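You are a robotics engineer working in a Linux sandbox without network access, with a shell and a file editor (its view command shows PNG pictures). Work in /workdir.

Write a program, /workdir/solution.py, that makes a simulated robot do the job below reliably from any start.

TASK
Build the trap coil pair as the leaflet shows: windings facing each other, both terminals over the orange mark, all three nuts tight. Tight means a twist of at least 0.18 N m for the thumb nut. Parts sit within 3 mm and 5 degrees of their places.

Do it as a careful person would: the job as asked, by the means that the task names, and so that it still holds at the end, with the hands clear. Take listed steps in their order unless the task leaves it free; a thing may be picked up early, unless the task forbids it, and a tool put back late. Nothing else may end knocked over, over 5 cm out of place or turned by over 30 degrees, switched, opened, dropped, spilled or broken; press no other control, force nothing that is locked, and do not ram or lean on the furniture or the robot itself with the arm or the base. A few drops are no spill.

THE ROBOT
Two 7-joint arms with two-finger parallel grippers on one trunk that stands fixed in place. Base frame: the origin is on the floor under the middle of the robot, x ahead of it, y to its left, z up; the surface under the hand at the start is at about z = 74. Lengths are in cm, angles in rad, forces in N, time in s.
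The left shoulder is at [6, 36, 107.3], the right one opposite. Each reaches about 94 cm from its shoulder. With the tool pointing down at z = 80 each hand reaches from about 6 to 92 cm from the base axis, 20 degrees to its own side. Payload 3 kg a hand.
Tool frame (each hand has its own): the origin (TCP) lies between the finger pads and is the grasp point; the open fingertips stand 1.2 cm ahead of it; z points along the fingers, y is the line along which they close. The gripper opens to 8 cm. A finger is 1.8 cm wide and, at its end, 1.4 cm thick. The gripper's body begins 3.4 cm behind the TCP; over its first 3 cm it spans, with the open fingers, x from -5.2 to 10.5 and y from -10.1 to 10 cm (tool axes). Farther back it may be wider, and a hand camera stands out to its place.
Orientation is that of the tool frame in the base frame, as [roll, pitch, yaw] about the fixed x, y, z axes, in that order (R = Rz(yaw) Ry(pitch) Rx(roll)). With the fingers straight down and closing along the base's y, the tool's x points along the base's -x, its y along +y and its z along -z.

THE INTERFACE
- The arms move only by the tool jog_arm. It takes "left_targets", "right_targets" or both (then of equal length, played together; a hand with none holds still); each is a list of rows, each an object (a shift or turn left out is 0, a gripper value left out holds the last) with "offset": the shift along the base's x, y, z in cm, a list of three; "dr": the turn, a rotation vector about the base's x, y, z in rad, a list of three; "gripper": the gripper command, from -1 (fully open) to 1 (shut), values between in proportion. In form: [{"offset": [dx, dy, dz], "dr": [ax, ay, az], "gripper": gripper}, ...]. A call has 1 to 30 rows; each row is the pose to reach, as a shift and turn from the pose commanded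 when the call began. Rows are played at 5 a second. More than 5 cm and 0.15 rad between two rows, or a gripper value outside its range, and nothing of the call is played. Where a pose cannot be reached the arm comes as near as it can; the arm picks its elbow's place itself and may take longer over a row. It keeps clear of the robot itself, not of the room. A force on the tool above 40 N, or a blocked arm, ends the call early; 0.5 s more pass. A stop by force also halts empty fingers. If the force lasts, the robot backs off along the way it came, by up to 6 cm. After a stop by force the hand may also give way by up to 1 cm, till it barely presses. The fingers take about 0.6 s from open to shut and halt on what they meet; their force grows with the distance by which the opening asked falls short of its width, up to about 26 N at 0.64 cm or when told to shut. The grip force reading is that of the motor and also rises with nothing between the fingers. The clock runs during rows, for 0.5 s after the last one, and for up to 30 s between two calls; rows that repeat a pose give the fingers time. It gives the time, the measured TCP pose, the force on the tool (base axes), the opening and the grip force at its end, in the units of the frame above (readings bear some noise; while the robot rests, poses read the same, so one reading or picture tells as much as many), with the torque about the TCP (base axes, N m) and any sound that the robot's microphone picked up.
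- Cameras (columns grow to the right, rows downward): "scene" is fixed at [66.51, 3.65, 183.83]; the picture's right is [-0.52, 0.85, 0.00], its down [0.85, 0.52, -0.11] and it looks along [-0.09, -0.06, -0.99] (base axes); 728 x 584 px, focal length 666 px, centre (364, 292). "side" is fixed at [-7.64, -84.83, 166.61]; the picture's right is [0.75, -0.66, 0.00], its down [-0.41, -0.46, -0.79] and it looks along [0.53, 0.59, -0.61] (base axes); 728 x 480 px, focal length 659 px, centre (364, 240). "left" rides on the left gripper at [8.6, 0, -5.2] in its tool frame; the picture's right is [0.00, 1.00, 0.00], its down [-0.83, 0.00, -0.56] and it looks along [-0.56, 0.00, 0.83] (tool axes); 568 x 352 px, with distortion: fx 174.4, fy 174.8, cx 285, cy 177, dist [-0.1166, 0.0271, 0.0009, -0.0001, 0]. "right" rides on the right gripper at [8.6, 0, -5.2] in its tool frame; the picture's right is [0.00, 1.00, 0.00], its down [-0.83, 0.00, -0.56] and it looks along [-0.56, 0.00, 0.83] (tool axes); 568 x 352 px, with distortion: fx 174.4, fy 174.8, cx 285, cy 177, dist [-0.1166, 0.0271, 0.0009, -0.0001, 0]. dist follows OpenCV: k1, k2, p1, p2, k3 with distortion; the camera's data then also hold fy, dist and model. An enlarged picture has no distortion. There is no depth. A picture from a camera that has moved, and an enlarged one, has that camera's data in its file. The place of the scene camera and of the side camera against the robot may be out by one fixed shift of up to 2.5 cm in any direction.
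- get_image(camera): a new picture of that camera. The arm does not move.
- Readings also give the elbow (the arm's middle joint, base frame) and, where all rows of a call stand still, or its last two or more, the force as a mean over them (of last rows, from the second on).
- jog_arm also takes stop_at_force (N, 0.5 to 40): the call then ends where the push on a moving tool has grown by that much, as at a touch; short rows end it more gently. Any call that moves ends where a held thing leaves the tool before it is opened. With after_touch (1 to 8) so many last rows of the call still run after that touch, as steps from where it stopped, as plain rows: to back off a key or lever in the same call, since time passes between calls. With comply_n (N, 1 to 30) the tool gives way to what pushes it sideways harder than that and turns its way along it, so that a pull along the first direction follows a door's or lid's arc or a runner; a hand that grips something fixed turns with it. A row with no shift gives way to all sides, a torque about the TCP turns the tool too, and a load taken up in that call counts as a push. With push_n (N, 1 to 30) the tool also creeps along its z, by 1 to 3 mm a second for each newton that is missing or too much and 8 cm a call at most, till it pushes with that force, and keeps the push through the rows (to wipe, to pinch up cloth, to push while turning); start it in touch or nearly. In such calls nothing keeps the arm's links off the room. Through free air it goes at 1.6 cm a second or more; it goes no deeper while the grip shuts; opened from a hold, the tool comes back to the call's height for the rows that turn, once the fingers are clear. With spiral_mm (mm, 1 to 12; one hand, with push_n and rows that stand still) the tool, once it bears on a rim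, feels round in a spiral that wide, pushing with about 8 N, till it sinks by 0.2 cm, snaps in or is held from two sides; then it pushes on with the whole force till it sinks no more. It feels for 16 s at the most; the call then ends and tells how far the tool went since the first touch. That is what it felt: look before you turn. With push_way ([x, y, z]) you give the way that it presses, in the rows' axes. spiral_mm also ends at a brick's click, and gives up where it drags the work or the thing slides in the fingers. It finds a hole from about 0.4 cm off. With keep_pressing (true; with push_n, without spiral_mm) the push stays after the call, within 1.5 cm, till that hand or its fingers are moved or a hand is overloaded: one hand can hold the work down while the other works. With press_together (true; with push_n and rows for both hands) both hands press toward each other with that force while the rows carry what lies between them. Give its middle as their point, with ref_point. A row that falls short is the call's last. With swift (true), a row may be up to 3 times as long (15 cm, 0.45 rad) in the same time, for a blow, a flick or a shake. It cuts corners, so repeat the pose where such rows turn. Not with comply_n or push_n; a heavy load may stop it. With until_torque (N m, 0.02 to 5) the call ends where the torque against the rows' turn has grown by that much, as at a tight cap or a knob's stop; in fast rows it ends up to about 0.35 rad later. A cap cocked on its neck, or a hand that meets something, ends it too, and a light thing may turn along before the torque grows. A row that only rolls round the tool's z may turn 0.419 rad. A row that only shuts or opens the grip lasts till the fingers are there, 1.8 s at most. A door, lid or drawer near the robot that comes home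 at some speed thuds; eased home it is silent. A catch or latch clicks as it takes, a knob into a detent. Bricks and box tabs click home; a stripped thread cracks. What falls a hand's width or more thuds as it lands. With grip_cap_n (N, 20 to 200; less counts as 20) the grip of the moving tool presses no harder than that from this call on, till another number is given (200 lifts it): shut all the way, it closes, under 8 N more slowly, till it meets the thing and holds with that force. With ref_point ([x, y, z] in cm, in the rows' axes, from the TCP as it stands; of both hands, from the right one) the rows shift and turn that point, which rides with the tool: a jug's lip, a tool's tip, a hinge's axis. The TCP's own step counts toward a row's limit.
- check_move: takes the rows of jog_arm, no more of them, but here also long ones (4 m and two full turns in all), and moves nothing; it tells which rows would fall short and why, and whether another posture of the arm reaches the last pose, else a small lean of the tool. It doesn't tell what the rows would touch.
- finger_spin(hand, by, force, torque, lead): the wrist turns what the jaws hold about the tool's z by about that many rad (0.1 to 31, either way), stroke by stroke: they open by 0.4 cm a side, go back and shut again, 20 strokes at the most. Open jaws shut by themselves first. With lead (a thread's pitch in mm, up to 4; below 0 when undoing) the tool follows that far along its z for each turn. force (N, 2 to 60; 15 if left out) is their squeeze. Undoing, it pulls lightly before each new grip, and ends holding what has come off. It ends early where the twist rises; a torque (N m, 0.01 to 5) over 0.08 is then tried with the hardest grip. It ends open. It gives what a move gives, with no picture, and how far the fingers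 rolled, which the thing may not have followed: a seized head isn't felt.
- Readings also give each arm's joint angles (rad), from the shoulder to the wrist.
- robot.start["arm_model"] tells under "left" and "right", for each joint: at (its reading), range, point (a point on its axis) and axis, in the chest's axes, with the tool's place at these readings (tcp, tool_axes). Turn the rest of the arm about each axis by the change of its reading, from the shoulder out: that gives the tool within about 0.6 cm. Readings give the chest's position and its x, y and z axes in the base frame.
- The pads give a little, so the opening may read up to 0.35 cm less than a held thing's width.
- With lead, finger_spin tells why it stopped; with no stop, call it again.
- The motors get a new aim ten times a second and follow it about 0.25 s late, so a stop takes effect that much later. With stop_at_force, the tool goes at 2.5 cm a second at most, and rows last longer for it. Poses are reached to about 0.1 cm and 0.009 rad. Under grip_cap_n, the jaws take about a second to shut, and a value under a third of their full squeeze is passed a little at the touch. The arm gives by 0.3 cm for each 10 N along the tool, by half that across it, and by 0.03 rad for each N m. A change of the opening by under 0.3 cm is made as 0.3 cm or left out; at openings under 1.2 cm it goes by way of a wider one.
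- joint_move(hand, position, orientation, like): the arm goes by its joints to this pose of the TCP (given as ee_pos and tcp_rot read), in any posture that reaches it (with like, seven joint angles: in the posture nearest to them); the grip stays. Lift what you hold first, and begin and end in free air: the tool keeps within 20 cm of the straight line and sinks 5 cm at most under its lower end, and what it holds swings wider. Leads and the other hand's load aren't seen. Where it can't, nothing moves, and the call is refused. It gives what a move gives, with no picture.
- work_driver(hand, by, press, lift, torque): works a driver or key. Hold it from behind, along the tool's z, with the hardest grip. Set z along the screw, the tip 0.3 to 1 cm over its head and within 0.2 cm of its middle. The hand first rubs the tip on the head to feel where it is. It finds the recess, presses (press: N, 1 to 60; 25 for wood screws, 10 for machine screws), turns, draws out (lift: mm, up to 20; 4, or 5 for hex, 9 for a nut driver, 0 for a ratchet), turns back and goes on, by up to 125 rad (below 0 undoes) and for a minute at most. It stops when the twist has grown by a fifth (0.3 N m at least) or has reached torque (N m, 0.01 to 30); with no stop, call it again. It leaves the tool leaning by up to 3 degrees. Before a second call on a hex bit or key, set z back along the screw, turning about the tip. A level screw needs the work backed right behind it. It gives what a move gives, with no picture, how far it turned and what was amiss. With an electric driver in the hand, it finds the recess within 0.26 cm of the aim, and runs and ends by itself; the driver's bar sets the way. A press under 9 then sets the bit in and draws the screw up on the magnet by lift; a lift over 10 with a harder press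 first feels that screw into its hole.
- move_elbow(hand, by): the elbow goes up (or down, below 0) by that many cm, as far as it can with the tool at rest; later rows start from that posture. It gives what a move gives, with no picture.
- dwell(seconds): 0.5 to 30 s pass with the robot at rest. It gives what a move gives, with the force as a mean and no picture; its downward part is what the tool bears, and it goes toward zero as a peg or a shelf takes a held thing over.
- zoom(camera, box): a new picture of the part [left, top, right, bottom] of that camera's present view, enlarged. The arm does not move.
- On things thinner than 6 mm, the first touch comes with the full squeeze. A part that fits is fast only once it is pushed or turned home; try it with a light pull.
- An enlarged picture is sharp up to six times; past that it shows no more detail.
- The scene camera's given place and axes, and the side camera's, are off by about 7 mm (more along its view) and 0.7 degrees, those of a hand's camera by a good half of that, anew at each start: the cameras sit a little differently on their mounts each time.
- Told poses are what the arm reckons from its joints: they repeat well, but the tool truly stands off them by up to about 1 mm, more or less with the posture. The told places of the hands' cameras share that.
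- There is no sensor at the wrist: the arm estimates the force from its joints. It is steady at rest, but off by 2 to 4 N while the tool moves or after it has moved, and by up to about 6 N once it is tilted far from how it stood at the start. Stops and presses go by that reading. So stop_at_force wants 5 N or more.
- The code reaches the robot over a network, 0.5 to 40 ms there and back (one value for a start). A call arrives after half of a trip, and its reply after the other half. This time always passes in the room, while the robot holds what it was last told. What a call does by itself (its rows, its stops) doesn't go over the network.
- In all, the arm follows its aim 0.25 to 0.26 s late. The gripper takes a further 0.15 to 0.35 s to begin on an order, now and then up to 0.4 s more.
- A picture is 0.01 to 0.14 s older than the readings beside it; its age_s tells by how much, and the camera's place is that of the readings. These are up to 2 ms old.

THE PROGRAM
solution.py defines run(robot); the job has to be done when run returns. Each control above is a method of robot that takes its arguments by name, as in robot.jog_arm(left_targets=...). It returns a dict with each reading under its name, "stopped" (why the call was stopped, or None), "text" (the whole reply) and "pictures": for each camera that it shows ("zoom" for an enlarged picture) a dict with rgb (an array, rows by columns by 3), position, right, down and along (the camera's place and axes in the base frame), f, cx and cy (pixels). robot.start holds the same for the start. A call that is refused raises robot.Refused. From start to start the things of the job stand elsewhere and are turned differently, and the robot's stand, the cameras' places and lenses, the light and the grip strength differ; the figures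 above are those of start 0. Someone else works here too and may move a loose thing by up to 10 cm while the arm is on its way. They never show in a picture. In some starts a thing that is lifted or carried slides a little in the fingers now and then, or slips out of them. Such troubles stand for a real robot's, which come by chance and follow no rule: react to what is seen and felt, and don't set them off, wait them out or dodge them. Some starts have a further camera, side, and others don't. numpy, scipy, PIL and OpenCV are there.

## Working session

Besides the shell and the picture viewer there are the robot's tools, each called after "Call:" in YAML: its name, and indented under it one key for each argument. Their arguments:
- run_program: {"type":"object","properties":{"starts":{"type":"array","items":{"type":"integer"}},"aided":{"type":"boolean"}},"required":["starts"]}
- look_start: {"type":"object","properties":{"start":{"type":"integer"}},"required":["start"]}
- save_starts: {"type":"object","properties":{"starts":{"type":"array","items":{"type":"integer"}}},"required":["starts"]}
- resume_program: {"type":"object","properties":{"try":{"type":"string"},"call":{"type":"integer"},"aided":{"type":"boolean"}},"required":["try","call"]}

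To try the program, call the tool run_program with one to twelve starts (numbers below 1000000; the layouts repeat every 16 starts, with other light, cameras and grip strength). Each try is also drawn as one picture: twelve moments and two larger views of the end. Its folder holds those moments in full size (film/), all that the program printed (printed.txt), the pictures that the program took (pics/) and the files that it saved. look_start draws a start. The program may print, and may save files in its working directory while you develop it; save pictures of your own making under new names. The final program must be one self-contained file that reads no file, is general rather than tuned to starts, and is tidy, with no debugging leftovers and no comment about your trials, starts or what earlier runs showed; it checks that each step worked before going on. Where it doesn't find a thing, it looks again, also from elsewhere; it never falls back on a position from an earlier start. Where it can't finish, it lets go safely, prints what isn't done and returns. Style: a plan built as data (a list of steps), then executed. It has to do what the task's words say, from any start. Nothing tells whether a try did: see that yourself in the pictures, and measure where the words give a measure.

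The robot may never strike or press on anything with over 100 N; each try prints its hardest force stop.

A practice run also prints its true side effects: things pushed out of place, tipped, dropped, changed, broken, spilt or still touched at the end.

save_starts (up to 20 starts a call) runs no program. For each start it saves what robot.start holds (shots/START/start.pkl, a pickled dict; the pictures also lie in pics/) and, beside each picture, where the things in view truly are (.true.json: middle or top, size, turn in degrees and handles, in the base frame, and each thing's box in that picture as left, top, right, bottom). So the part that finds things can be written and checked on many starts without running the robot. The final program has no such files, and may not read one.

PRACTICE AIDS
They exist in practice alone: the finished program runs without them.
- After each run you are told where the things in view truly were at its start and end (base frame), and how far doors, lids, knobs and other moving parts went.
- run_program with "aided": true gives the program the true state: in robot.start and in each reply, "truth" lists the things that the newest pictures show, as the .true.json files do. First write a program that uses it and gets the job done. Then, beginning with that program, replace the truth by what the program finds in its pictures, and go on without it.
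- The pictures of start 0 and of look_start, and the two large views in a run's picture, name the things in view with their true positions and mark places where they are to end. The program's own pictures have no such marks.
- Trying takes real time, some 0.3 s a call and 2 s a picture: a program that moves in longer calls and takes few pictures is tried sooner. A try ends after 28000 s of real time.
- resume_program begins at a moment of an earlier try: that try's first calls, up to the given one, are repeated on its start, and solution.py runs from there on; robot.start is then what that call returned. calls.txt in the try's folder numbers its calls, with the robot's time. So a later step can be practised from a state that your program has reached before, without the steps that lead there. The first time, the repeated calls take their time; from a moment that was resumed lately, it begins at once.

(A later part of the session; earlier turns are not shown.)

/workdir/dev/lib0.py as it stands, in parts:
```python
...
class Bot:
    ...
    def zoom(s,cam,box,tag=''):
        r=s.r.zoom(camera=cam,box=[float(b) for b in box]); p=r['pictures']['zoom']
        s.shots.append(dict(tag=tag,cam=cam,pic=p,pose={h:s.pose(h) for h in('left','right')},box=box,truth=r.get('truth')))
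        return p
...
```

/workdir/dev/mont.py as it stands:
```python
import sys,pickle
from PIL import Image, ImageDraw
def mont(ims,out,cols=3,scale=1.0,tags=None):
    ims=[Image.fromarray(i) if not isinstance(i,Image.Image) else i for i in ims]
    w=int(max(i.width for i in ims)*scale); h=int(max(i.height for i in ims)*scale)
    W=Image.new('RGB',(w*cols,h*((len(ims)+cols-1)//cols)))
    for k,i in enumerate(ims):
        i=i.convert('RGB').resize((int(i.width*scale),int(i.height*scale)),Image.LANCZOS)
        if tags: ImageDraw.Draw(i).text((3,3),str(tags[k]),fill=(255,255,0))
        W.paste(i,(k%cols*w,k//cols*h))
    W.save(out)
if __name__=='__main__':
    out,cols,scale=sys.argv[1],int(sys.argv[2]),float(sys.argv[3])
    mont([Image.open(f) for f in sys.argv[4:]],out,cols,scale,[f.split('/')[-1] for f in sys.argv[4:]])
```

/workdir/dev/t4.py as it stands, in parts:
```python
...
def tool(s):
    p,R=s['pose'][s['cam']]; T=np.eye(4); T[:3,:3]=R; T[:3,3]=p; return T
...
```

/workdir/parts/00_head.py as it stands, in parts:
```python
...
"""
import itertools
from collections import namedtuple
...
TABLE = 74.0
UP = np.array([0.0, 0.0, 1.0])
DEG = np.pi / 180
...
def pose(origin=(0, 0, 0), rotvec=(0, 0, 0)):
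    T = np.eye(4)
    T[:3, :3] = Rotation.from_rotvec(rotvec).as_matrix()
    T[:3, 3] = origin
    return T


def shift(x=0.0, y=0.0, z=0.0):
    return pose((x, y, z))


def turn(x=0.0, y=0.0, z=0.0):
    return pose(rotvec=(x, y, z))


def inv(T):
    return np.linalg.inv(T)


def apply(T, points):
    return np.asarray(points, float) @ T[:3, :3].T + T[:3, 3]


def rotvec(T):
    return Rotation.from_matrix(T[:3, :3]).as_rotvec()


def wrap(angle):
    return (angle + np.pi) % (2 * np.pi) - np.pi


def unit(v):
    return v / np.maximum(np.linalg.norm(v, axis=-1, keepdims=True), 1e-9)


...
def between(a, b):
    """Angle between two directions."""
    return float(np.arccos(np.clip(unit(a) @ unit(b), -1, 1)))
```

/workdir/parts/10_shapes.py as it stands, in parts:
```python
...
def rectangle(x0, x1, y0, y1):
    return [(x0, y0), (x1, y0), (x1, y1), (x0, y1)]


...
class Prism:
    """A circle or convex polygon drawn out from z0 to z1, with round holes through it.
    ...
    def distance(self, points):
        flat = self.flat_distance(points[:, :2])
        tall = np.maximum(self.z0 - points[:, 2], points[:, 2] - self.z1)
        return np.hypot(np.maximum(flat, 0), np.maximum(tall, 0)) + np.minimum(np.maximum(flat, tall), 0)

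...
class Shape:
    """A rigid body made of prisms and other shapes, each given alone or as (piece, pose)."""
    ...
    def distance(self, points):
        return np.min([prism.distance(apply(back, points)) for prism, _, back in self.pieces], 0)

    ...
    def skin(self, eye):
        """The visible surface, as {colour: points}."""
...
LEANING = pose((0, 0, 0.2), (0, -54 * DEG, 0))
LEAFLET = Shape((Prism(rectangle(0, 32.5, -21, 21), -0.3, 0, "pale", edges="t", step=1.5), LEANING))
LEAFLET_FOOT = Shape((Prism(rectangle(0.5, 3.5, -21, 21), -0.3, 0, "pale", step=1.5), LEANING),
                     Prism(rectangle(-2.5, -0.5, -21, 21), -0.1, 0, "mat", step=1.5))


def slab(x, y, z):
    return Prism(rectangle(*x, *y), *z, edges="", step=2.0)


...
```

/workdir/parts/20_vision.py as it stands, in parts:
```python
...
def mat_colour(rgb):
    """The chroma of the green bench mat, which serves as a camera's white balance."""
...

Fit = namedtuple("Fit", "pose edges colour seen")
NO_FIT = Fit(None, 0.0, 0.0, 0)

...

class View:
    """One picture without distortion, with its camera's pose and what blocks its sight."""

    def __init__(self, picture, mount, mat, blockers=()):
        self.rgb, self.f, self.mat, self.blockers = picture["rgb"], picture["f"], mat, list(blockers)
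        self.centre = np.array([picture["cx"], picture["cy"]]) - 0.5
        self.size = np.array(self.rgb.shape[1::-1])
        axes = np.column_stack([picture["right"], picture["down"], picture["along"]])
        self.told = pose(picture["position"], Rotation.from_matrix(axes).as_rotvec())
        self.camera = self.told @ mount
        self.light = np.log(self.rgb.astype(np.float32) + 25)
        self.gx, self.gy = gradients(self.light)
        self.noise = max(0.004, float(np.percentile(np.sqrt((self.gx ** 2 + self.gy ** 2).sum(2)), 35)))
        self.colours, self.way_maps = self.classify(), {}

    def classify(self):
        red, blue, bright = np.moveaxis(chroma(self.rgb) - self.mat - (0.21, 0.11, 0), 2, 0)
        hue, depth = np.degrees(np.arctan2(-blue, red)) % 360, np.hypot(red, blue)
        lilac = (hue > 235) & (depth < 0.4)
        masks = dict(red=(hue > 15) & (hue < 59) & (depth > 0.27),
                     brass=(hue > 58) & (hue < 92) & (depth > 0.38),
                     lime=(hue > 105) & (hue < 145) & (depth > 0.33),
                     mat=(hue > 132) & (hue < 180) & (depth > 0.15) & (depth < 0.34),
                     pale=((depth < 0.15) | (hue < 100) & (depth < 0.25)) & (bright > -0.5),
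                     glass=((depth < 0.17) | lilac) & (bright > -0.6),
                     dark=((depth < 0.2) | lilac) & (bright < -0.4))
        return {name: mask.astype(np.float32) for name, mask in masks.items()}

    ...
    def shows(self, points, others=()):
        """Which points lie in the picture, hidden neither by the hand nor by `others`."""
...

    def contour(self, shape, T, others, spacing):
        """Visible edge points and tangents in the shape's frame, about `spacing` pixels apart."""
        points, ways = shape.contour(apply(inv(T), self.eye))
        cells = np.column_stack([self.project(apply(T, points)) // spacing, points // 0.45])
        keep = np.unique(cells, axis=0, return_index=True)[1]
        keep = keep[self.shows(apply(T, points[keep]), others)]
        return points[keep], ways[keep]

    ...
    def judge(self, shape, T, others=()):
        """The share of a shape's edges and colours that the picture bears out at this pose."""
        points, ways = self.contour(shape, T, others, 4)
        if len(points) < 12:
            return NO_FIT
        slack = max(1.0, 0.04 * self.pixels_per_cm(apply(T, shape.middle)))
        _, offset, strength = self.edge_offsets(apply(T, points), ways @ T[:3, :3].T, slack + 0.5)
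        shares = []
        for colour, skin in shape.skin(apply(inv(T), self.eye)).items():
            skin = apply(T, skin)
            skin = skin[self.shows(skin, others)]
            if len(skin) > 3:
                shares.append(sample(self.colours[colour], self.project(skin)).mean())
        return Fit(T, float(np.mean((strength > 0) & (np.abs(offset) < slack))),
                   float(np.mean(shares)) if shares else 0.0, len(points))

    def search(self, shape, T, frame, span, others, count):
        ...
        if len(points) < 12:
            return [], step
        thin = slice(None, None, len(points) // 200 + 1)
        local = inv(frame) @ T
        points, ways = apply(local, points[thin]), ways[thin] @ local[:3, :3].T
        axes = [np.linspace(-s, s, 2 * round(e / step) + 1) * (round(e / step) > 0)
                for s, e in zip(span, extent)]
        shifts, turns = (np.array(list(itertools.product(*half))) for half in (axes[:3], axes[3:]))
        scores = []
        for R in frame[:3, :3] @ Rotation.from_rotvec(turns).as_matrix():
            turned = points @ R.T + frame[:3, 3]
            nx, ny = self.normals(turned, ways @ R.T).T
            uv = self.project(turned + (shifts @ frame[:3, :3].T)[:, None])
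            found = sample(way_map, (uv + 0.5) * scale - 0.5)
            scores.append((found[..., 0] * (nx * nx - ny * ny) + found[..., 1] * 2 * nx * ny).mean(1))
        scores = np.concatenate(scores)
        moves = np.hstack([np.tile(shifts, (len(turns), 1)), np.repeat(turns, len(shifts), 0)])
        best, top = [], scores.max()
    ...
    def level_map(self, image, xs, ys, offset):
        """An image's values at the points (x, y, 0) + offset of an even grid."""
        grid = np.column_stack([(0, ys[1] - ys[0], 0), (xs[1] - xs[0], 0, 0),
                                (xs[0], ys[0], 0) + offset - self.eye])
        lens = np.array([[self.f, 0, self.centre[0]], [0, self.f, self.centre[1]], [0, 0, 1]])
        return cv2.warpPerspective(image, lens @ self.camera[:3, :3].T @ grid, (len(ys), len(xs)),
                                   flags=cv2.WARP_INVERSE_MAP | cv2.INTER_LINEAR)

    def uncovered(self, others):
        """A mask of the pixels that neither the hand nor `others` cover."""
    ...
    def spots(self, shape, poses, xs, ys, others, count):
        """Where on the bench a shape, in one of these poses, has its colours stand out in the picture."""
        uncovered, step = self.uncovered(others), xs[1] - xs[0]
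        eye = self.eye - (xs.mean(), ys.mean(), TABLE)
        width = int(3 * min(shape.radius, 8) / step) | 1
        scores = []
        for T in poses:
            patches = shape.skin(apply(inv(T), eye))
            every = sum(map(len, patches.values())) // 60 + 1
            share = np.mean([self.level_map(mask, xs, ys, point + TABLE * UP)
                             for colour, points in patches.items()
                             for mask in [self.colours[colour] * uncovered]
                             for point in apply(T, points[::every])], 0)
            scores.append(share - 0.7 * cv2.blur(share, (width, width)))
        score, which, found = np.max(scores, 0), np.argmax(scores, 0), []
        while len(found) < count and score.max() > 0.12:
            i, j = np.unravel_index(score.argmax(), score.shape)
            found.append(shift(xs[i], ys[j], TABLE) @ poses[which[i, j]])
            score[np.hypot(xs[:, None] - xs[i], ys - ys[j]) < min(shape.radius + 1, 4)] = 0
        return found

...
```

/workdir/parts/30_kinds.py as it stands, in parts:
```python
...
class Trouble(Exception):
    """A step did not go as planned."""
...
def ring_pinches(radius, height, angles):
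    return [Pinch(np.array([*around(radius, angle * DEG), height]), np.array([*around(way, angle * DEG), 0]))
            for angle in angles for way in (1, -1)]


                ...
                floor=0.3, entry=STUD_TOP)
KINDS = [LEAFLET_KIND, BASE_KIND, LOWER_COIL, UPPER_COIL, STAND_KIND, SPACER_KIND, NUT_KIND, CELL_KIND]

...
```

View /workdir/tmp/a.png

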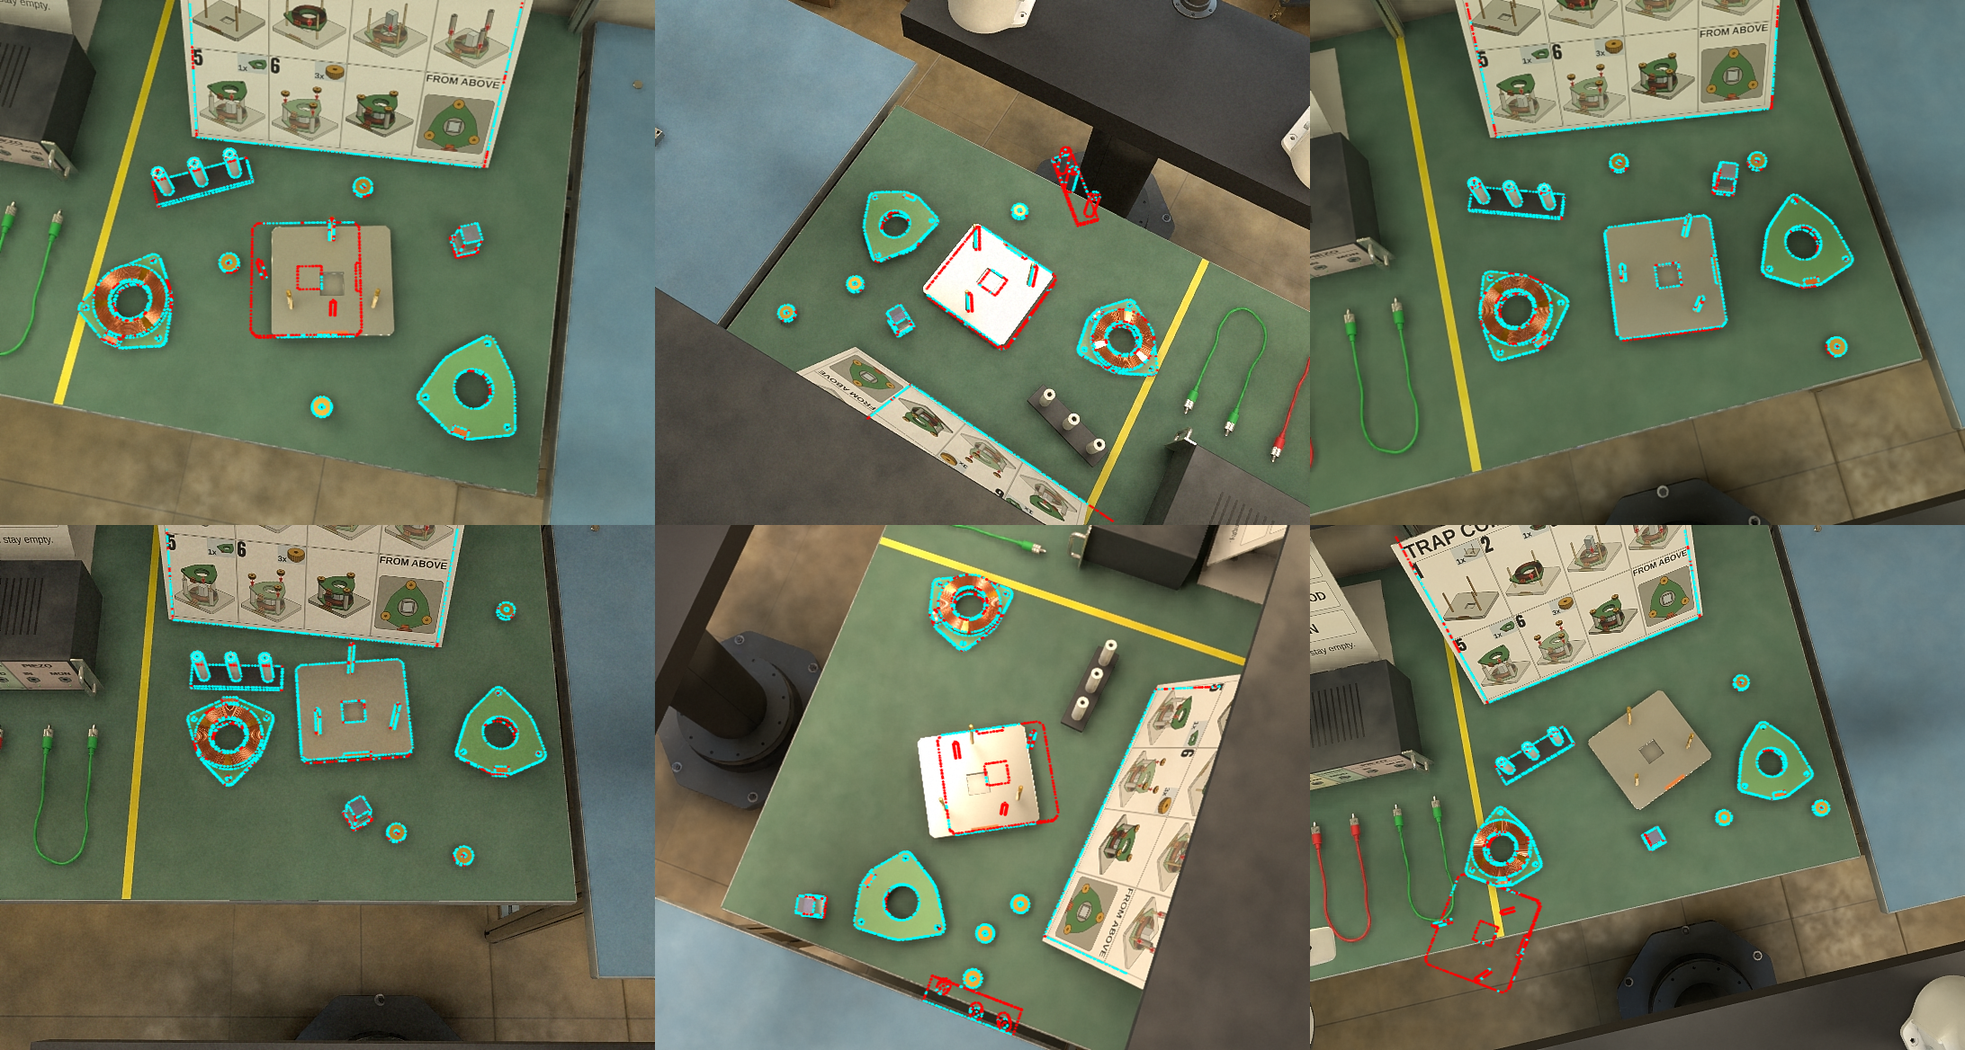

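```bash
cd /workdir && python - <<'E'
p='parts/20_vision.py'; s=open(p).read()
old=s[s.index("            patches = shape.skin(apply(inv(T), eye))"):s.index("            scores.append(share - 0.7")]
new='''            patches = shape.skin(apply(inv(T), eye))
            masks = {colour: self.colours[colour] * uncovered for colour in patches}
            dots = [(colour, point) for colour, points in patches.items() for point in apply(T, points)]
            share = np.mean([self.level_map(masks[dots[k][0]], xs, ys, dots[k][1] + TABLE * UP)
                             for k in np.random.default_rng(0).permutation(len(dots))[:dense]], 0)
'''
s=s.replace(old,new).replace("        scores = []\n        for T in poses:","        dense, scores = 400 if len(poses) == 1 else 100, []\n        for T in poses:")
s=s.replace("& (bright < -0.4))","& (bright < -0.05))")
open(p,'w').write(s)
p='parts/10_shapes.py'; s=open(p).read()
old=s[s.index('LEAFLET_FOOT ='):s.index('def slab')]
new='''LEAFLET_FOOT = Shape(
    *((Prism(rectangle(0.3, 4, *ys), -0.3, 0, "pale", step=0.9), LEANING) for ys in ((-21, -16), (16, 21))),
    *((Prism(rectangle(0.3, 4, *ys), -0.3, 0, "mat", step=0.9), LEANING) for ys in ((-24, -21), (21, 24))),
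    Prism(rectangle(-2.5, -0.3, -21, 21), -0.1, 0, "mat", step=3.0))


'''
s=s.replace(old,new); open(p,'w').write(s)
E
sed -i 's/BASE_KIND, LOWER_COIL, UPPER_COIL/BASE_KIND, UPPER_COIL, LOWER_COIL/' parts/30_kinds.py; python dev/t6.py | cut -c1-150 | grep -v "nut\|spacer 0\|coil"
```

```text
runs/008_start1/survey.pkl ([49.5, -37.5, 74.0], [0.0, 0.0, 0.0])
   leaflet 0.6 0.83 91,-5 e0.89 c0.89 | 88,3 e0.12 c0.69 | 56,-18 e0.08 c0.22
   base 0.19 0.7 50,-5 e0.22 c0.17 | 79,-6 e0.17 c0.23 | 71,-0 e0.20 c0.20
   spacer stand 0.62 0.8 83,14 e0.79 c0.80 | 111,-37 e0.35 c0.48 | 101,-37 e0.27 c0.39
   cell 0.05 0.33 81,-24 e0.62 c0.77 | 68,-15 e0.27 c0.98 | 65,-2 e0.31 c0.97
runs/008_start10/survey.pkl ([35.0, -40.75, 74.0], [0.0, 0.0, 0.0])
   leaflet 0.6 0.81 78,1 e0.91 c0.88 | 75,-5 e0.26 c0.59 | 80,-4 e0.51 c0.85
   base 0.2 0.74 58,24 e0.12 c0.06 | 74,24 e0.20 c0.02 | 66,24 e0.11 c0.28
   spacer stand 0.62 0.79 71,13 e0.86 c0.84 | 35,14 e0.48 c0.83 | 35,19 e0.14 c0.43
   cell 0.04 0.28 70,-17 e0.84 c0.95 | 35,35 e0.21 c0.96 | 35,-10 e0.29 c0.79
runs/008_start19/survey.pkl ([36.25, -38.5, 74.0], [0.0, 0.0, 0.0])
   leaflet 0.63 0.82 80,-8 e0.92 c0.89 | 75,-3 e0.18 c0.67 | 73,-10 e0.24 c0.64
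   base 0.19 0.69 56,-7 e0.84 c0.73 | 57,26 e0.14 c0.05 | 40,-32 e0.22 c0.08
   spacer stand 0.66 0.84 72,12 e0.80 c0.78 | 88,-38 e0.27 c0.08 | 61,-38 e0.19 c0.16
   cell 0.06 0.37 68,-19 e0.72 c0.94 | 37,-37 e0.42 c0.37 | 36,10 e0.38 c0.32
runs/008_start28/survey.pkl ([36.25, -24.5, 74.0], [0.0, 0.0, 0.0])
   leaflet 0.59 0.76 77,13 e0.95 c0.86 | 73,16 e0.25 c0.75 | 77,9 e0.53 c0.78
   base 0.19 0.73 65,10 e0.34 c0.26 | 36,-5 e0.09 c0.16 | 67,4 e0.26 c0.45
   spacer stand 0.61 0.79 70,24 e0.84 c0.77 | 67,-24 e0.30 c0.10 | 70,20 e0.55 c0.64
   cell 0.05 0.28 59,-0 e0.21 c0.95 | 70,0 e0.22 c0.96 | 49,6 e0.68 c0.76
runs/008_start5/survey.pkl ([39.0, -36.75, 74.0], [0.0, 0.0, 0.0])
   leaflet 0.6 0.78 82,-6 e0.19 c0.53 | 86,-4 e0.96 c0.87 | 84,5 e0.16 c0.58
   base 0.17 0.7 76,-33 e0.26 c0.05 | 69,-3 e0.24 c0.24 | 73,-6 e0.23 c0.22
   spacer stand 0.63 0.82 79,14 e0.73 c0.76 | 85,-37 e0.27 c0.41 | 80,-37 e0.30 c0.30
   cell 0.04 0.31 52,-32 e0.74 c0.92 | 59,-4 e0.30 c1.00 | 62,-37 e0.25 c0.59
runs/008_start9/survey.pkl ([34.0, -29.75, 74.0], [0.0, 0.0, 0.0])
   leaflet 0.61 0.74 79,8 e0.86 c0.90 | 68,11 e0.15 c0.57 | 74,8 e0.40 c0.84
   base 0.2 0.73 34,35 e0.21 c0.13 | 35,26 e0.32 c0.14 | 66,-2 e0.16 c0.25
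   spacer stand 0.63 0.8 64,21 e0.84 c0.79 | 62,25 e0.60 c0.67 | 34,42 e0.39 c0.02
   cell 0.05 0.28 44,4 e0.76 c1.00 | 57,-6 e0.36 c0.90 | 52,5 e0.38 c0.83
```

```bash
cd /workdir && python - <<'E'
p='parts/20_vision.py'; s=open(p).read()
old=s[s.index("        uncovered, step = self.uncovered(others)"):s.index("            scores.append(share - 0.7")]
new='''        uncovered, size = self.uncovered(others), min(shape.radius, 8)
        eye, width = self.eye - (xs.mean(), ys.mean(), TABLE), int(3 * size / (xs[1] - xs[0])) | 1
        scores = []
        for T in poses:
            maps = []
            for colour, points in shape.skin(apply(inv(T), eye)).items():
                mask = self.colours[colour] * uncovered
                points = points[np.unique(points // (size / 6), axis=0, return_index=True)[1]]
                maps += [self.level_map(mask, xs, ys, point + TABLE * UP) for point in apply(T, points)]
            share = np.mean(maps, 0)
'''
s=s.replace(old,new)
open(p,'w').write(s)
E
python dev/t6.py | cut -c1-150 | grep -v "spacer 0"
```

```text
runs/008_start1/survey.pkl ([49.5, -37.5, 74.0], [0.0, 0.0, 0.0])
   leaflet 0.76 0.97 91,-6 e0.90 c0.89 | 85,-7 e0.15 c0.64 | 92,-13 e0.48 c0.77
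   base 0.11 0.62 73,-8 e0.79 c0.69 | 73,-3 e0.27 c0.31 | 78,-7 e0.15 c0.24
   upper coil 0.03 0.74 61,-28 e0.95 c0.93 | 57,-27 e0.23 c0.24 | 64,-26 e0.21 c0.28
   lower coil 0.05 0.92 64,19 e0.82 c0.78 | 68,26 e0.13 c0.10 | 62,23 e0.24 c0.20
   spacer stand 0.32 0.5 83,13 e0.77 c0.79 | 111,-38 e0.35 c0.48 | 106,-38 e0.25 c0.41
   nut 0.04 0.19 56,-9 e1.00 c1.00 | 72,7 e0.80 c1.00 | 86,-9 e0.83 c0.99 | 60,25 e0.12 c0.48 | 110,25 e0.27 c0.49
   cell 0.03 0.32 82,-24 e0.63 c0.77 | 56,-38 e0.17 c0.35 | 110,-26 e0.47 c1.00
runs/008_start10/survey.pkl ([35.0, -40.75, 74.0], [0.0, 0.0, 0.0])
   leaflet 0.76 0.94 78,-1 e0.88 c0.88 | 74,1 e0.18 c0.51 | 75,-6 e0.21 c0.57
   base 0.11 0.7 57,-9 e0.76 c0.57 | 58,-5 e0.23 c0.25 | 35,24 e0.10 c0.20
   upper coil 0.04 0.76 55,-27 e0.89 c0.86 | 58,-28 e0.59 c0.80 | 57,-23 e0.17 c0.22
   lower coil 0.05 0.95 55,15 e0.82 c0.44 | 51,14 e0.27 c0.14 | 51,22 e0.21 c0.04
   spacer stand 0.34 0.53 71,13 e0.83 c0.81 | 60,-41 e0.26 c0.45 | 56,-41 e0.26 c0.13
   nut 0.04 0.21 78,-34 e0.83 c0.99 | 68,-27 e0.93 c0.94 | 43,-10 e0.89 c0.78 | 60,21 e0.22 c0.50 | 52,21 e0.18 c0.60
   cell 0.04 0.3 70,-17 e0.84 c0.95 | 35,35 e0.21 c0.96 | 35,31 e0.17 c0.98
runs/008_start19/survey.pkl ([36.25, -38.5, 74.0], [0.0, 0.0, 0.0])
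   leaflet 0.78 0.99 80,-9 e0.92 c0.89 | 73,-10 e0.24 c0.64 | 76,-2 e0.22 c0.66
   base 0.11 0.66 56,-8 e0.85 c0.73 | 57,-3 e0.34 c0.24 | 61,-7 e0.28 c0.28
   upper coil 0.04 0.82 55,-26 e0.91 c0.90 | 51,-28 e0.28 c0.24 | 59,-27 e0.32 c0.44
   lower coil 0.05 1.02 56,15 e0.83 c0.79 | 57,21 e0.17 c0.17 | 54,18 e0.28 c0.16
   spacer stand 0.36 0.57 72,12 e0.81 c0.78 | 62,-38 e0.23 c0.09 | 57,-38 e0.22 c0.10
   nut 0.04 0.13 40,-27 e0.81 c1.00 | 70,-25 e0.83 c1.00 | 74,-4 e0.88 c0.99 | 38,24 e0.29 c0.47 | 88,24 e0.00 c0.00
   cell 0.04 0.38 68,-19 e0.72 c0.94 | 37,11 e0.39 c0.32 | 37,-37 e0.42 c0.37
runs/008_start28/survey.pkl ([36.25, -24.5, 74.0], [0.0, 0.0, 0.0])
   leaflet 0.73 0.9 77,13 e0.95 c0.87 | 76,1 e0.50 c0.61 | 77,6 e0.53 c0.72
   base 0.09 0.56 65,6 e0.87 c0.83 | 66,9 e0.31 c0.28 | 61,5 e0.38 c0.33
   upper coil 0.03 0.74 60,-15 e0.86 c0.86 | 56,-16 e0.28 c0.30 | 58,-11 e0.21 c0.25
   lower coil 0.04 0.95 60,25 e0.86 c0.79 | 63,28 e0.28 c0.26 | 64,23 e0.29 c0.35
   spacer stand 0.32 0.52 70,24 e0.84 c0.77 | 61,-24 e0.29 c0.11 | 66,-24 e0.35 c0.09
   nut 0.04 0.16 46,0 e0.84 c1.00 | 42,-9 e0.78 c0.99 | 82,-18 e0.95 c1.00 | 38,38 e0.38 c0.48 | 48,38 e0.10 c0.53
   cell 0.04 0.27 49,7 e0.69 c0.76 | 93,-10 e0.73 c1.00 | 37,-24 e0.36 c0.27
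runs/008_start5/survey.pkl ([39.0, -36.75, 74.0], [0.0, 0.0, 0.0])
   leaflet 0.77 0.96 87,-4 e0.96 c0.87 | 81,-6 e0.18 c0.57 | 87,0 e0.70 c0.87
   base 0.1 0.64 39,-32 e0.20 c0.19 | 68,-5 e0.80 c0.55 | 74,-6 e0.19 c0.31
   upper coil 0.04 0.81 64,-27 e0.95 c0.92 | 60,-27 e0.24 c0.24 | 68,-26 e0.24 c0.35
   lower coil 0.05 0.97 56,21 e0.75 c0.55 | 59,23 e0.28 c0.28 | 55,28 e0.11 c0.16
   spacer stand 0.33 0.53 79,13 e0.78 c0.78 | 80,19 e0.52 c0.53 | 86,-37 e0.23 c0.51
   nut 0.04 0.15 77,-27 e1.00 c1.00 | 80,-21 e1.00 c1.00 | 78,-33 e0.99 c1.00 | 97,27 e0.20 c0.44 | 80,27 e0.00 c0.28
   cell 0.03 0.34 52,-32 e0.74 c0.92 | 62,-37 e0.25 c0.59 | 39,-37 e0.45 c0.70
runs/008_start9/survey.pkl ([34.0, -29.75, 74.0], [0.0, 0.0, 0.0])
   leaflet 0.74 0.9 78,9 e0.86 c0.90 | 74,9 e0.35 c0.80 | 76,5 e0.39 c0.85
   base 0.11 0.65 61,2 e0.91 c0.72 | 34,-24 e0.37 c0.16 | 57,1 e0.55 c0.30
   upper coil 0.04 0.77 53,-18 e0.97 c0.93 | 49,-20 e0.30 c0.32 | 49,-16 e0.29 c0.21
   lower coil 0.05 1.01 49,31 e0.89 c0.74 | 45,35 e0.32 c0.17 | 52,36 e0.19 c0.18
   spacer stand 0.33 0.51 63,20 e0.80 c0.79 | 62,25 e0.60 c0.67 | 57,-30 e0.25 c0.43
   nut 0.04 0.15 43,-25 e0.90 c1.00 | 45,-8 e0.97 c1.00 | 68,-17 e0.90 c1.00 | 42,33 e0.17 c0.57 | 55,33 e0.19 c0.52
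   cell 0.04 0.32 44,5 e0.74 c1.00 | 34,34 e0.37 c0.92 | 34,29 e0.39 c0.96
```

```bash
cd /workdir && python - <<'E'
p='parts/20_vision.py'; s=open(p).read()
s=s.replace('''Fit = namedtuple("Fit", "pose edges colour seen")
NO_FIT = Fit(None, 0.0, 0.0, 0)''','''# The shares of a shape's edges and colours that a picture bears out, and the share of it in sight.
Fit = namedtuple("Fit", "pose edges colour seen")
NO_FIT = Fit(None, 0.0, 0.0, 0.0)''')
s=s.replace('''    def contour(self, shape, T, others, spacing):''','''    def share_shown(self, shape, T, others=()):
        return float(self.shows(apply(T, shape.cloud[::len(shape.cloud) // 300 + 1]), others).mean())

    def contour(self, shape, T, others, spacing):''')
s=s.replace('''        """The share of a shape's edges and colours that the picture bears out at this pose."""\n''','')
s=s.replace("float(np.mean(shares)) if shares else 0.0, len(points))","float(np.mean(shares)) if shares else 0.0, self.share_shown(shape, T, others))")
open(p,'w').write(s)
E
cat > parts/40_robot.py <<'E'
# ---------------------------------------------------------------- arms and cameras

DOWN = turn(x=np.pi)
REACH, ROLL_RANGE = 70.8, 150 * DEG
ROW_SHIFT, ROW_TURN = 4.0, 0.135


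def raised(T, height):
    return shift(z=height) @ T


def tool_pose(coordinates):
    x, y, z, lean_x, lean_y, yaw = coordinates
    return pose((x, y, z), (lean_x, lean_y, 0)) @ turn(z=yaw) @ DOWN


@functools.lru_cache(maxsize=None)
def fingers_at(millimetres):
    return fingers(millimetres / 10)


class Arm:
    def __init__(self, robot, side):
        self.robot, self.side, self.sign = robot, side, 1 if side == "left" else -1
        self.shoulder = np.add(robot.start["chest position"], robot.start["arm_model"][side]["point"][0])
        self.home = tool_pose((40, 52 * self.sign, TABLE + 30, 0, 0, np.pi))
        self.held = None  # the thing between the fingers
        self.in_hand = None  # its pose in the tool frame
        self.read(robot.start)

    def read(self, reply):
        angles = reply[f"{self.side}_tcp_rot"]
        self.tool = pose(reply[f"{self.side}_ee_pos"], Rotation.from_euler("xyz", angles).as_rotvec())
        self.opening = reply[f"{self.side}_opening"]
        self.stopped = reply["stopped"] or ""
        if self.held and ("left the tool" in self.stopped or self.opening < 0.5 * self.held.kind.width):
            name, self.held = self.held.kind.name, None
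            raise Trouble(f"the {name} slipped out of the {self.side} hand")

    def middle_yaw(self, T):
        """The tool's yaw at which the wrist's roll is in the middle of its range."""
        out = T[:3, 3] - 20.7 * T[:3, 2] - self.shoulder
        return np.arctan2(out[1], out[0]) + np.pi - self.sign * np.pi / 4

    def coordinates(self, T):
        """Place, lean and yaw of a tool pose; straight lines in these keep the wrist within its range."""
        x, z = T[:3, 0], T[:3, 2]
        lean = unit(np.array([z[1], -z[0]])) * between(z, -UP)
        level = x[:2] + z[:2] * x[2] / (1 - z[2] + 1e-9)
        middle = self.middle_yaw(T)
        return np.array([*T[:3, 3], *lean, middle + wrap(np.arctan2(level[1], level[0]) - middle)])

    def strain(self, T):
        """How awkward a tool pose is for this arm; infinite where it is out of reach."""
        way = T[:3, 2]
        out = T[:3, 3] - 20.7 * way - self.shoulder
        reach = np.linalg.norm(out - 8.8 * unit(out - (out @ way) * way))
        lean = between(way, -UP)
        if not 26 < reach < REACH or lean > 62 * DEG:
            return np.inf
        roll = abs(self.coordinates(T)[5] - self.middle_yaw(T)) / ROLL_RANGE
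        if roll > 1:
            return np.inf
        across = max(0, -self.sign * T[1, 3] - 10) / 15
        return (max(0, reach - 62) / 9) ** 2 + roll ** 4 + (lean / (25 * DEG)) ** 2 + across ** 2

    def jog(self, rows, **options):
        self.read(self.robot.jog_arm(**{f"{self.side}_targets": rows}, **options))

    def glide(self, start, goal, count, **options):
        """Play one call along a straight line in tool coordinates, easing in and out."""
        shares = np.cumsum([0.3, 0.7] + [1] * max(0, count - 2) + [0.7, 0.3, 0])
        poses = [tool_pose(start + (goal - start) * share / shares[-1]) for share in shares]
        self.jog([dict(offset=(T[:3, 3] - self.tool[:3, 3]).tolist(), dr=rotvec(T @ inv(self.tool)).tolist())
                  for T in poses], **options)

    def move(self, T, guard=None, step=ROW_SHIFT):
        """Go straight to a pose. With a guard force, return whether a touch ended the move."""
        start, goal = self.coordinates(self.tool), self.coordinates(T)
        way = goal - start
        rows = max(np.linalg.norm(way[:3]) / step, (np.hypot(*way[3:5]) + abs(way[5])) / ROW_TURN, 0.1)
        calls = int(np.ceil(rows / 21))
        for k in range(1, calls + 1):
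            self.glide(self.coordinates(self.tool), start + way * k / calls, int(np.ceil(rows / calls)),
                       **({"stop_at_force": guard} if guard else {}))
            if guard and "force" in self.stopped:
                return True
            if self.stopped:
                raise Trouble(f"the {self.side} arm was stopped: {self.stopped}")
        if np.linalg.norm(self.tool[:3, 3] - T[:3, 3]) > 0.6 or between(self.tool[:3, 0], T[:3, 0]) > 0.05:
            raise Trouble(f"the {self.side} arm did not reach its pose")
        return False

    def settle(self, T, tip):
        """Correct the pose until the point `tip` of the tool frame is where T puts it."""
        for _ in range(3):
            error = apply(T, tip) - apply(self.tool, tip)
            twist = rotvec(T @ inv(self.tool))
            if np.hypot(*error[:2]) < 0.04 and np.linalg.norm(twist) < 0.006:
                break
            self.jog([dict(offset=(T[:3, 3] - self.tool[:3, 3]).tolist(), dr=twist.tolist())] * 2)

    def set_opening(self, width, **options):
        self.jog([dict(gripper=float(np.clip(1 - width / 4, -1, 1)))] * 2, **options)

    def let_go(self, width):
        self.held = None
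        self.set_opening(width)

    def fingers(self, opening=None):
        return fingers_at(round(10 * (self.opening if opening is None else opening)))

    def load(self):
        """The held thing as a list of (shape, pose)."""
        return [(self.held.shape, self.tool @ self.in_hand)] if self.held else []


class Camera:
    def __init__(self, robot, name, arm=None):
        self.robot, self.name, self.arm = robot, name, arm
        self.lens = robot.start["pictures"][name]
        self.mat = mat_colour(self.lens["rgb"])
        self.seat = inv(arm.tool) @ camera_pose(self.lens) if arm else camera_pose(self.lens)
        self.mount = np.eye(4)  # the true camera in the frame of the told one

    def box(self, points, margin):
        """The part of the picture that holds these points and `margin` cm round them."""
        lens, size = self.lens, np.array(self.lens["rgb"].shape[1::-1], float)
        local = apply(inv((self.arm.tool @ self.seat if self.arm else self.seat) @ self.mount), points)
        local[:, 2] = np.maximum(local[:, 2], 2.0)
        matrix = np.array([[lens["f"], 0, lens["cx"]], [0, lens.get("fy", lens["f"]), lens["cy"]], [0, 0, 1]])
        uv = cv2.projectPoints(local, np.zeros(3), np.zeros(3), matrix,
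                               np.array(lens.get("dist", np.zeros(5)), float))[0][:, 0]
        scale = lens["f"] / local[:, 2].mean()
        low, high = np.clip(uv.min(0) - margin * scale, 0, size), np.clip(uv.max(0) + margin * scale, 0, size)
        half = size / 2 * np.clip(((high - low) / size).max(), max(1 / 5, scale / 50), 1)
        middle = np.clip((low + high) / 2, half, size - half)
        return [*(middle - half), *(middle + half)]

    def view(self, shape=None, T=None, margin=2.0):
        """A new picture: of everything in sight, or enlarged on a shape."""
        box = [0, 0, *self.lens["rgb"].shape[1::-1]] if shape is None else self.box(apply(T, shape.cloud), margin)
        picture = self.robot.zoom(camera=self.name, box=[float(edge) for edge in box])["pictures"]["zoom"]
        hand = [(shape, self.arm.tool) for shape in (self.arm.fingers(), PALM)] if self.arm else []
        return View(picture, self.mount, self.mat, hand)


E
python - <<'E'
p='/workdir/parts/20_vision.py'; s=open(p).read()
s=s.replace('''        axes = np.column_stack([picture["right"], picture["down"], picture["along"]])
        self.told = pose(picture["position"], Rotation.from_matrix(axes).as_rotvec())
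''','''        self.told = camera_pose(picture)
''')
s=s.replace('''class View:''','''def camera_pose(picture):
    axes = np.column_stack([picture["right"], picture["down"], picture["along"]])
    return pose(picture["position"], Rotation.from_matrix(axes).as_rotvec())


class View:''')
open(p,'w').write(s)
p='/workdir/parts/00_head.py'; s=open(p).read()
s=s.replace("import itertools","import functools\nimport itertools")
s=s.replace('''    T[:3, :3] = Rotation.from_rotvec(rotvec).as_matrix()
''','''    T[:3, :3] = cv2.Rodrigues(np.array(rotvec, float))[0]
''')
open(p,'w').write(s)
E
cat > dev/t7.py <<'E'
exec(open('/workdir/dev/dv.py').read())
# clearance of the hand between the studs for the lower coil
pts=BASE.cloud; seat=shift(z=PLATE_TOP)
def pinch(point,closing,lean,floor):
    depth=max(0.3,1.2-(point[2]-floor-0.9*abs(np.sin(lean)))/np.cos(lean))
    return pose(point)@turn(z=np.arctan2(closing[0],-closing[1]))@DOWN@turn(y=lean)@shift(z=-depth)
F=fingers(3.6)
for lean in (-24,-16,-12,-8,-4,0,4,8,12,16,24):
    row=[]
    for a in range(90,154,4):
        p=ring_pinches(3.6,1.2,[a])[0]; T=seat@pinch(p.point,p.closing,lean*DEG,.62)
        row.append(min(min(HAND.distance(q).min(),F.distance(q).min()) for h in(0,1,2,3,4,5,6) for q in [apply(inv(raised(T,h)),pts)]))
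    print(lean,np.round(row,2),T[:3,0].round(2),T[:3,3].round(2))
E
python dev/t7.py
```

```text
-24 [-0.65 -0.67 -0.68 -0.71 -0.66 -0.64 -0.64 -0.67 -0.73 -0.81 -0.81 -0.81 -0.8  -0.78 -0.71 -0.65] [-0.46 -0.79 -0.41] [-3.31  1.46  3.58]
-16 [-1.15 -0.81 -0.43 -0.11  0.28  0.23  0.07 -0.13 -0.3  -0.16  0.14  0.28  0.16  0.01 -0.28 -0.53] [-0.48 -0.83 -0.28] [-3.24  1.6   3.52]
-12 [-1.51 -1.18 -0.82 -0.44 -0.09  0.23  0.07 -0.13 -0.34 -0.46 -0.3   0.    0.08 -0.26 -0.55 -0.6 ] [-0.49 -0.85 -0.21] [-3.2   1.66  3.48]
-8 [-1.47 -1.47 -1.21 -0.84 -0.47 -0.11  0.07 -0.13 -0.34 -0.58 -0.65 -0.4  -0.27 -0.57 -0.61 -0.6 ] [-0.5  -0.86 -0.14] [-3.17  1.71  3.43]
-4 [-1.53 -1.5  -1.47 -1.24 -0.85 -0.47 -0.1  -0.13 -0.34 -0.58 -0.85 -0.83 -0.56 -0.66 -0.61 -0.6 ] [-0.5  -0.86 -0.07] [-3.14  1.76  3.38]
0 [-1.59 -1.59 -1.59 -1.59 -1.28 -0.87 -0.48 -0.13 -0.34 -0.58 -0.85 -1.07 -0.99 -0.71 -0.61 -0.6 ] [-0.5  -0.87  0.  ] [-3.12  1.8   3.32]
4 [-1.53 -1.56 -1.59 -1.6  -1.59 -1.34 -0.97 -0.61 -0.31 -0.58 -0.85 -1.13 -1.33 -1.24 -0.98 -0.76] [-0.5  -0.86  0.07] [-3.09  1.84  3.38]
8 [-1.47 -1.5  -1.56 -1.6  -1.6  -1.56 -1.42 -1.07 -0.71 -0.85 -0.96 -1.05 -1.29 -1.35 -1.35 -1.26] [-0.5  -0.86  0.14] [-3.07  1.89  3.43]
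12 [-1.51 -1.51 -1.5  -1.59 -1.6  -1.6  -1.58 -1.47 -1.15 -1.11 -0.97 -0.83 -1.03 -1.25 -1.35 -1.35] [-0.49 -0.85  0.21] [-3.03  1.94  3.48]
16 [-1.15 -1.47 -1.52 -1.53 -1.59 -1.6  -1.59 -1.6  -1.55 -1.23 -0.97 -0.83 -0.73 -0.94 -1.15 -1.3 ] [-0.48 -0.83  0.28] [-3.    2.    3.52]
24 [-0.65 -0.73 -1.07 -1.31 -1.48 -1.59 -1.6  -1.59 -1.6  -1.59 -1.6  -1.46 -1.19 -1.   -0.81 -0.75] [-0.46 -0.79  0.41] [-2.92  2.14  3.58]
```

```bash
cd /workdir && sed -i 's/range(90,154,4)/range(134,198,4)/; s/(-24,-16,-12,-8,-4,0,4,8,12,16,24)/(-20,-16,-12,-8,-4,0,4,8,12,16,20,24)/' dev/t7.py && python dev/t7.py
```

```text
-20 [-0.33 -0.41 -0.54 -0.54 -0.53 -0.53 -0.66 -0.83 -1.1  -1.37 -1.51 -1.59 -1.6  -1.6  -1.6  -1.58] [ 0.23 -0.91 -0.34] [-3.42 -1.17  3.56]
-16 [ 0.28  0.16  0.01 -0.28 -0.53 -0.61 -0.66 -0.73 -0.83 -0.97 -1.23 -1.55 -1.6  -1.59 -1.6  -1.59] [ 0.23 -0.93 -0.28] [-3.44 -1.1   3.52]
-12 [ 0.    0.08 -0.26 -0.55 -0.6  -0.61 -0.66 -0.73 -0.83 -0.97 -1.11 -1.15 -1.47 -1.58 -1.6  -1.6 ] [ 0.24 -0.95 -0.21] [-3.45 -1.03  3.48]
-8 [-0.4  -0.27 -0.57 -0.61 -0.6  -0.61 -0.66 -0.73 -0.83 -0.96 -0.85 -0.71 -1.07 -1.42 -1.56 -1.6 ] [ 0.24 -0.96 -0.14] [-3.47 -0.97  3.43]
-4 [-0.83 -0.56 -0.66 -0.61 -0.6  -0.61 -0.66 -0.73 -0.83 -0.73 -0.37 -0.23 -0.61 -0.97 -1.34 -1.59] [ 0.24 -0.97 -0.07] [-3.48 -0.92  3.38]
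0 [-1.07 -0.99 -0.71 -0.61 -0.6  -0.61 -0.66 -0.73 -0.61 -0.24  0.14  0.29 -0.09 -0.48 -0.87 -1.28] [ 0.24 -0.97  0.  ] [-3.49 -0.87  3.32]
4 [-1.13 -1.33 -1.24 -0.98 -0.76 -0.61 -0.66 -0.56 -0.26  0.12  0.5   0.62  0.27 -0.1  -0.47 -0.85] [ 0.24 -0.97  0.07] [-3.5  -0.82  3.38]
8 [-1.05 -1.29 -1.35 -1.35 -1.26 -0.99 -0.7  -0.31  0.1   0.49  0.62  0.62  0.62  0.27 -0.11 -0.47] [ 0.24 -0.96  0.14] [-3.52 -0.77  3.43]
12 [-0.83 -1.03 -1.25 -1.35 -1.35 -1.12 -0.72 -0.31  0.11  0.53  0.62  0.62  0.62  0.62  0.27 -0.09] [ 0.24 -0.95  0.21] [-3.53 -0.71  3.48]
16 [-0.83 -0.73 -0.94 -1.15 -1.3  -1.12 -0.72 -0.31  0.11  0.36  0.41  0.49  0.55  0.57  0.57  0.28] [ 0.23 -0.93  0.28] [-3.55 -0.64  3.52]
20 [-1.1  -0.83 -0.66 -0.85 -1.02 -1.07 -0.72 -0.41 -0.33 -0.25 -0.2  -0.12 -0.06 -0.04 -0.03 -0.06] [ 0.23 -0.91  0.34] [-3.57 -0.57  3.56]
24 [-1.46 -1.19 -1.   -0.81 -0.75 -0.91 -0.78 -0.8  -0.81 -0.81 -0.81 -0.73 -0.67 -0.64 -0.64 -0.66] [ 0.22 -0.89  0.41] [-3.59 -0.49  3.58]
```

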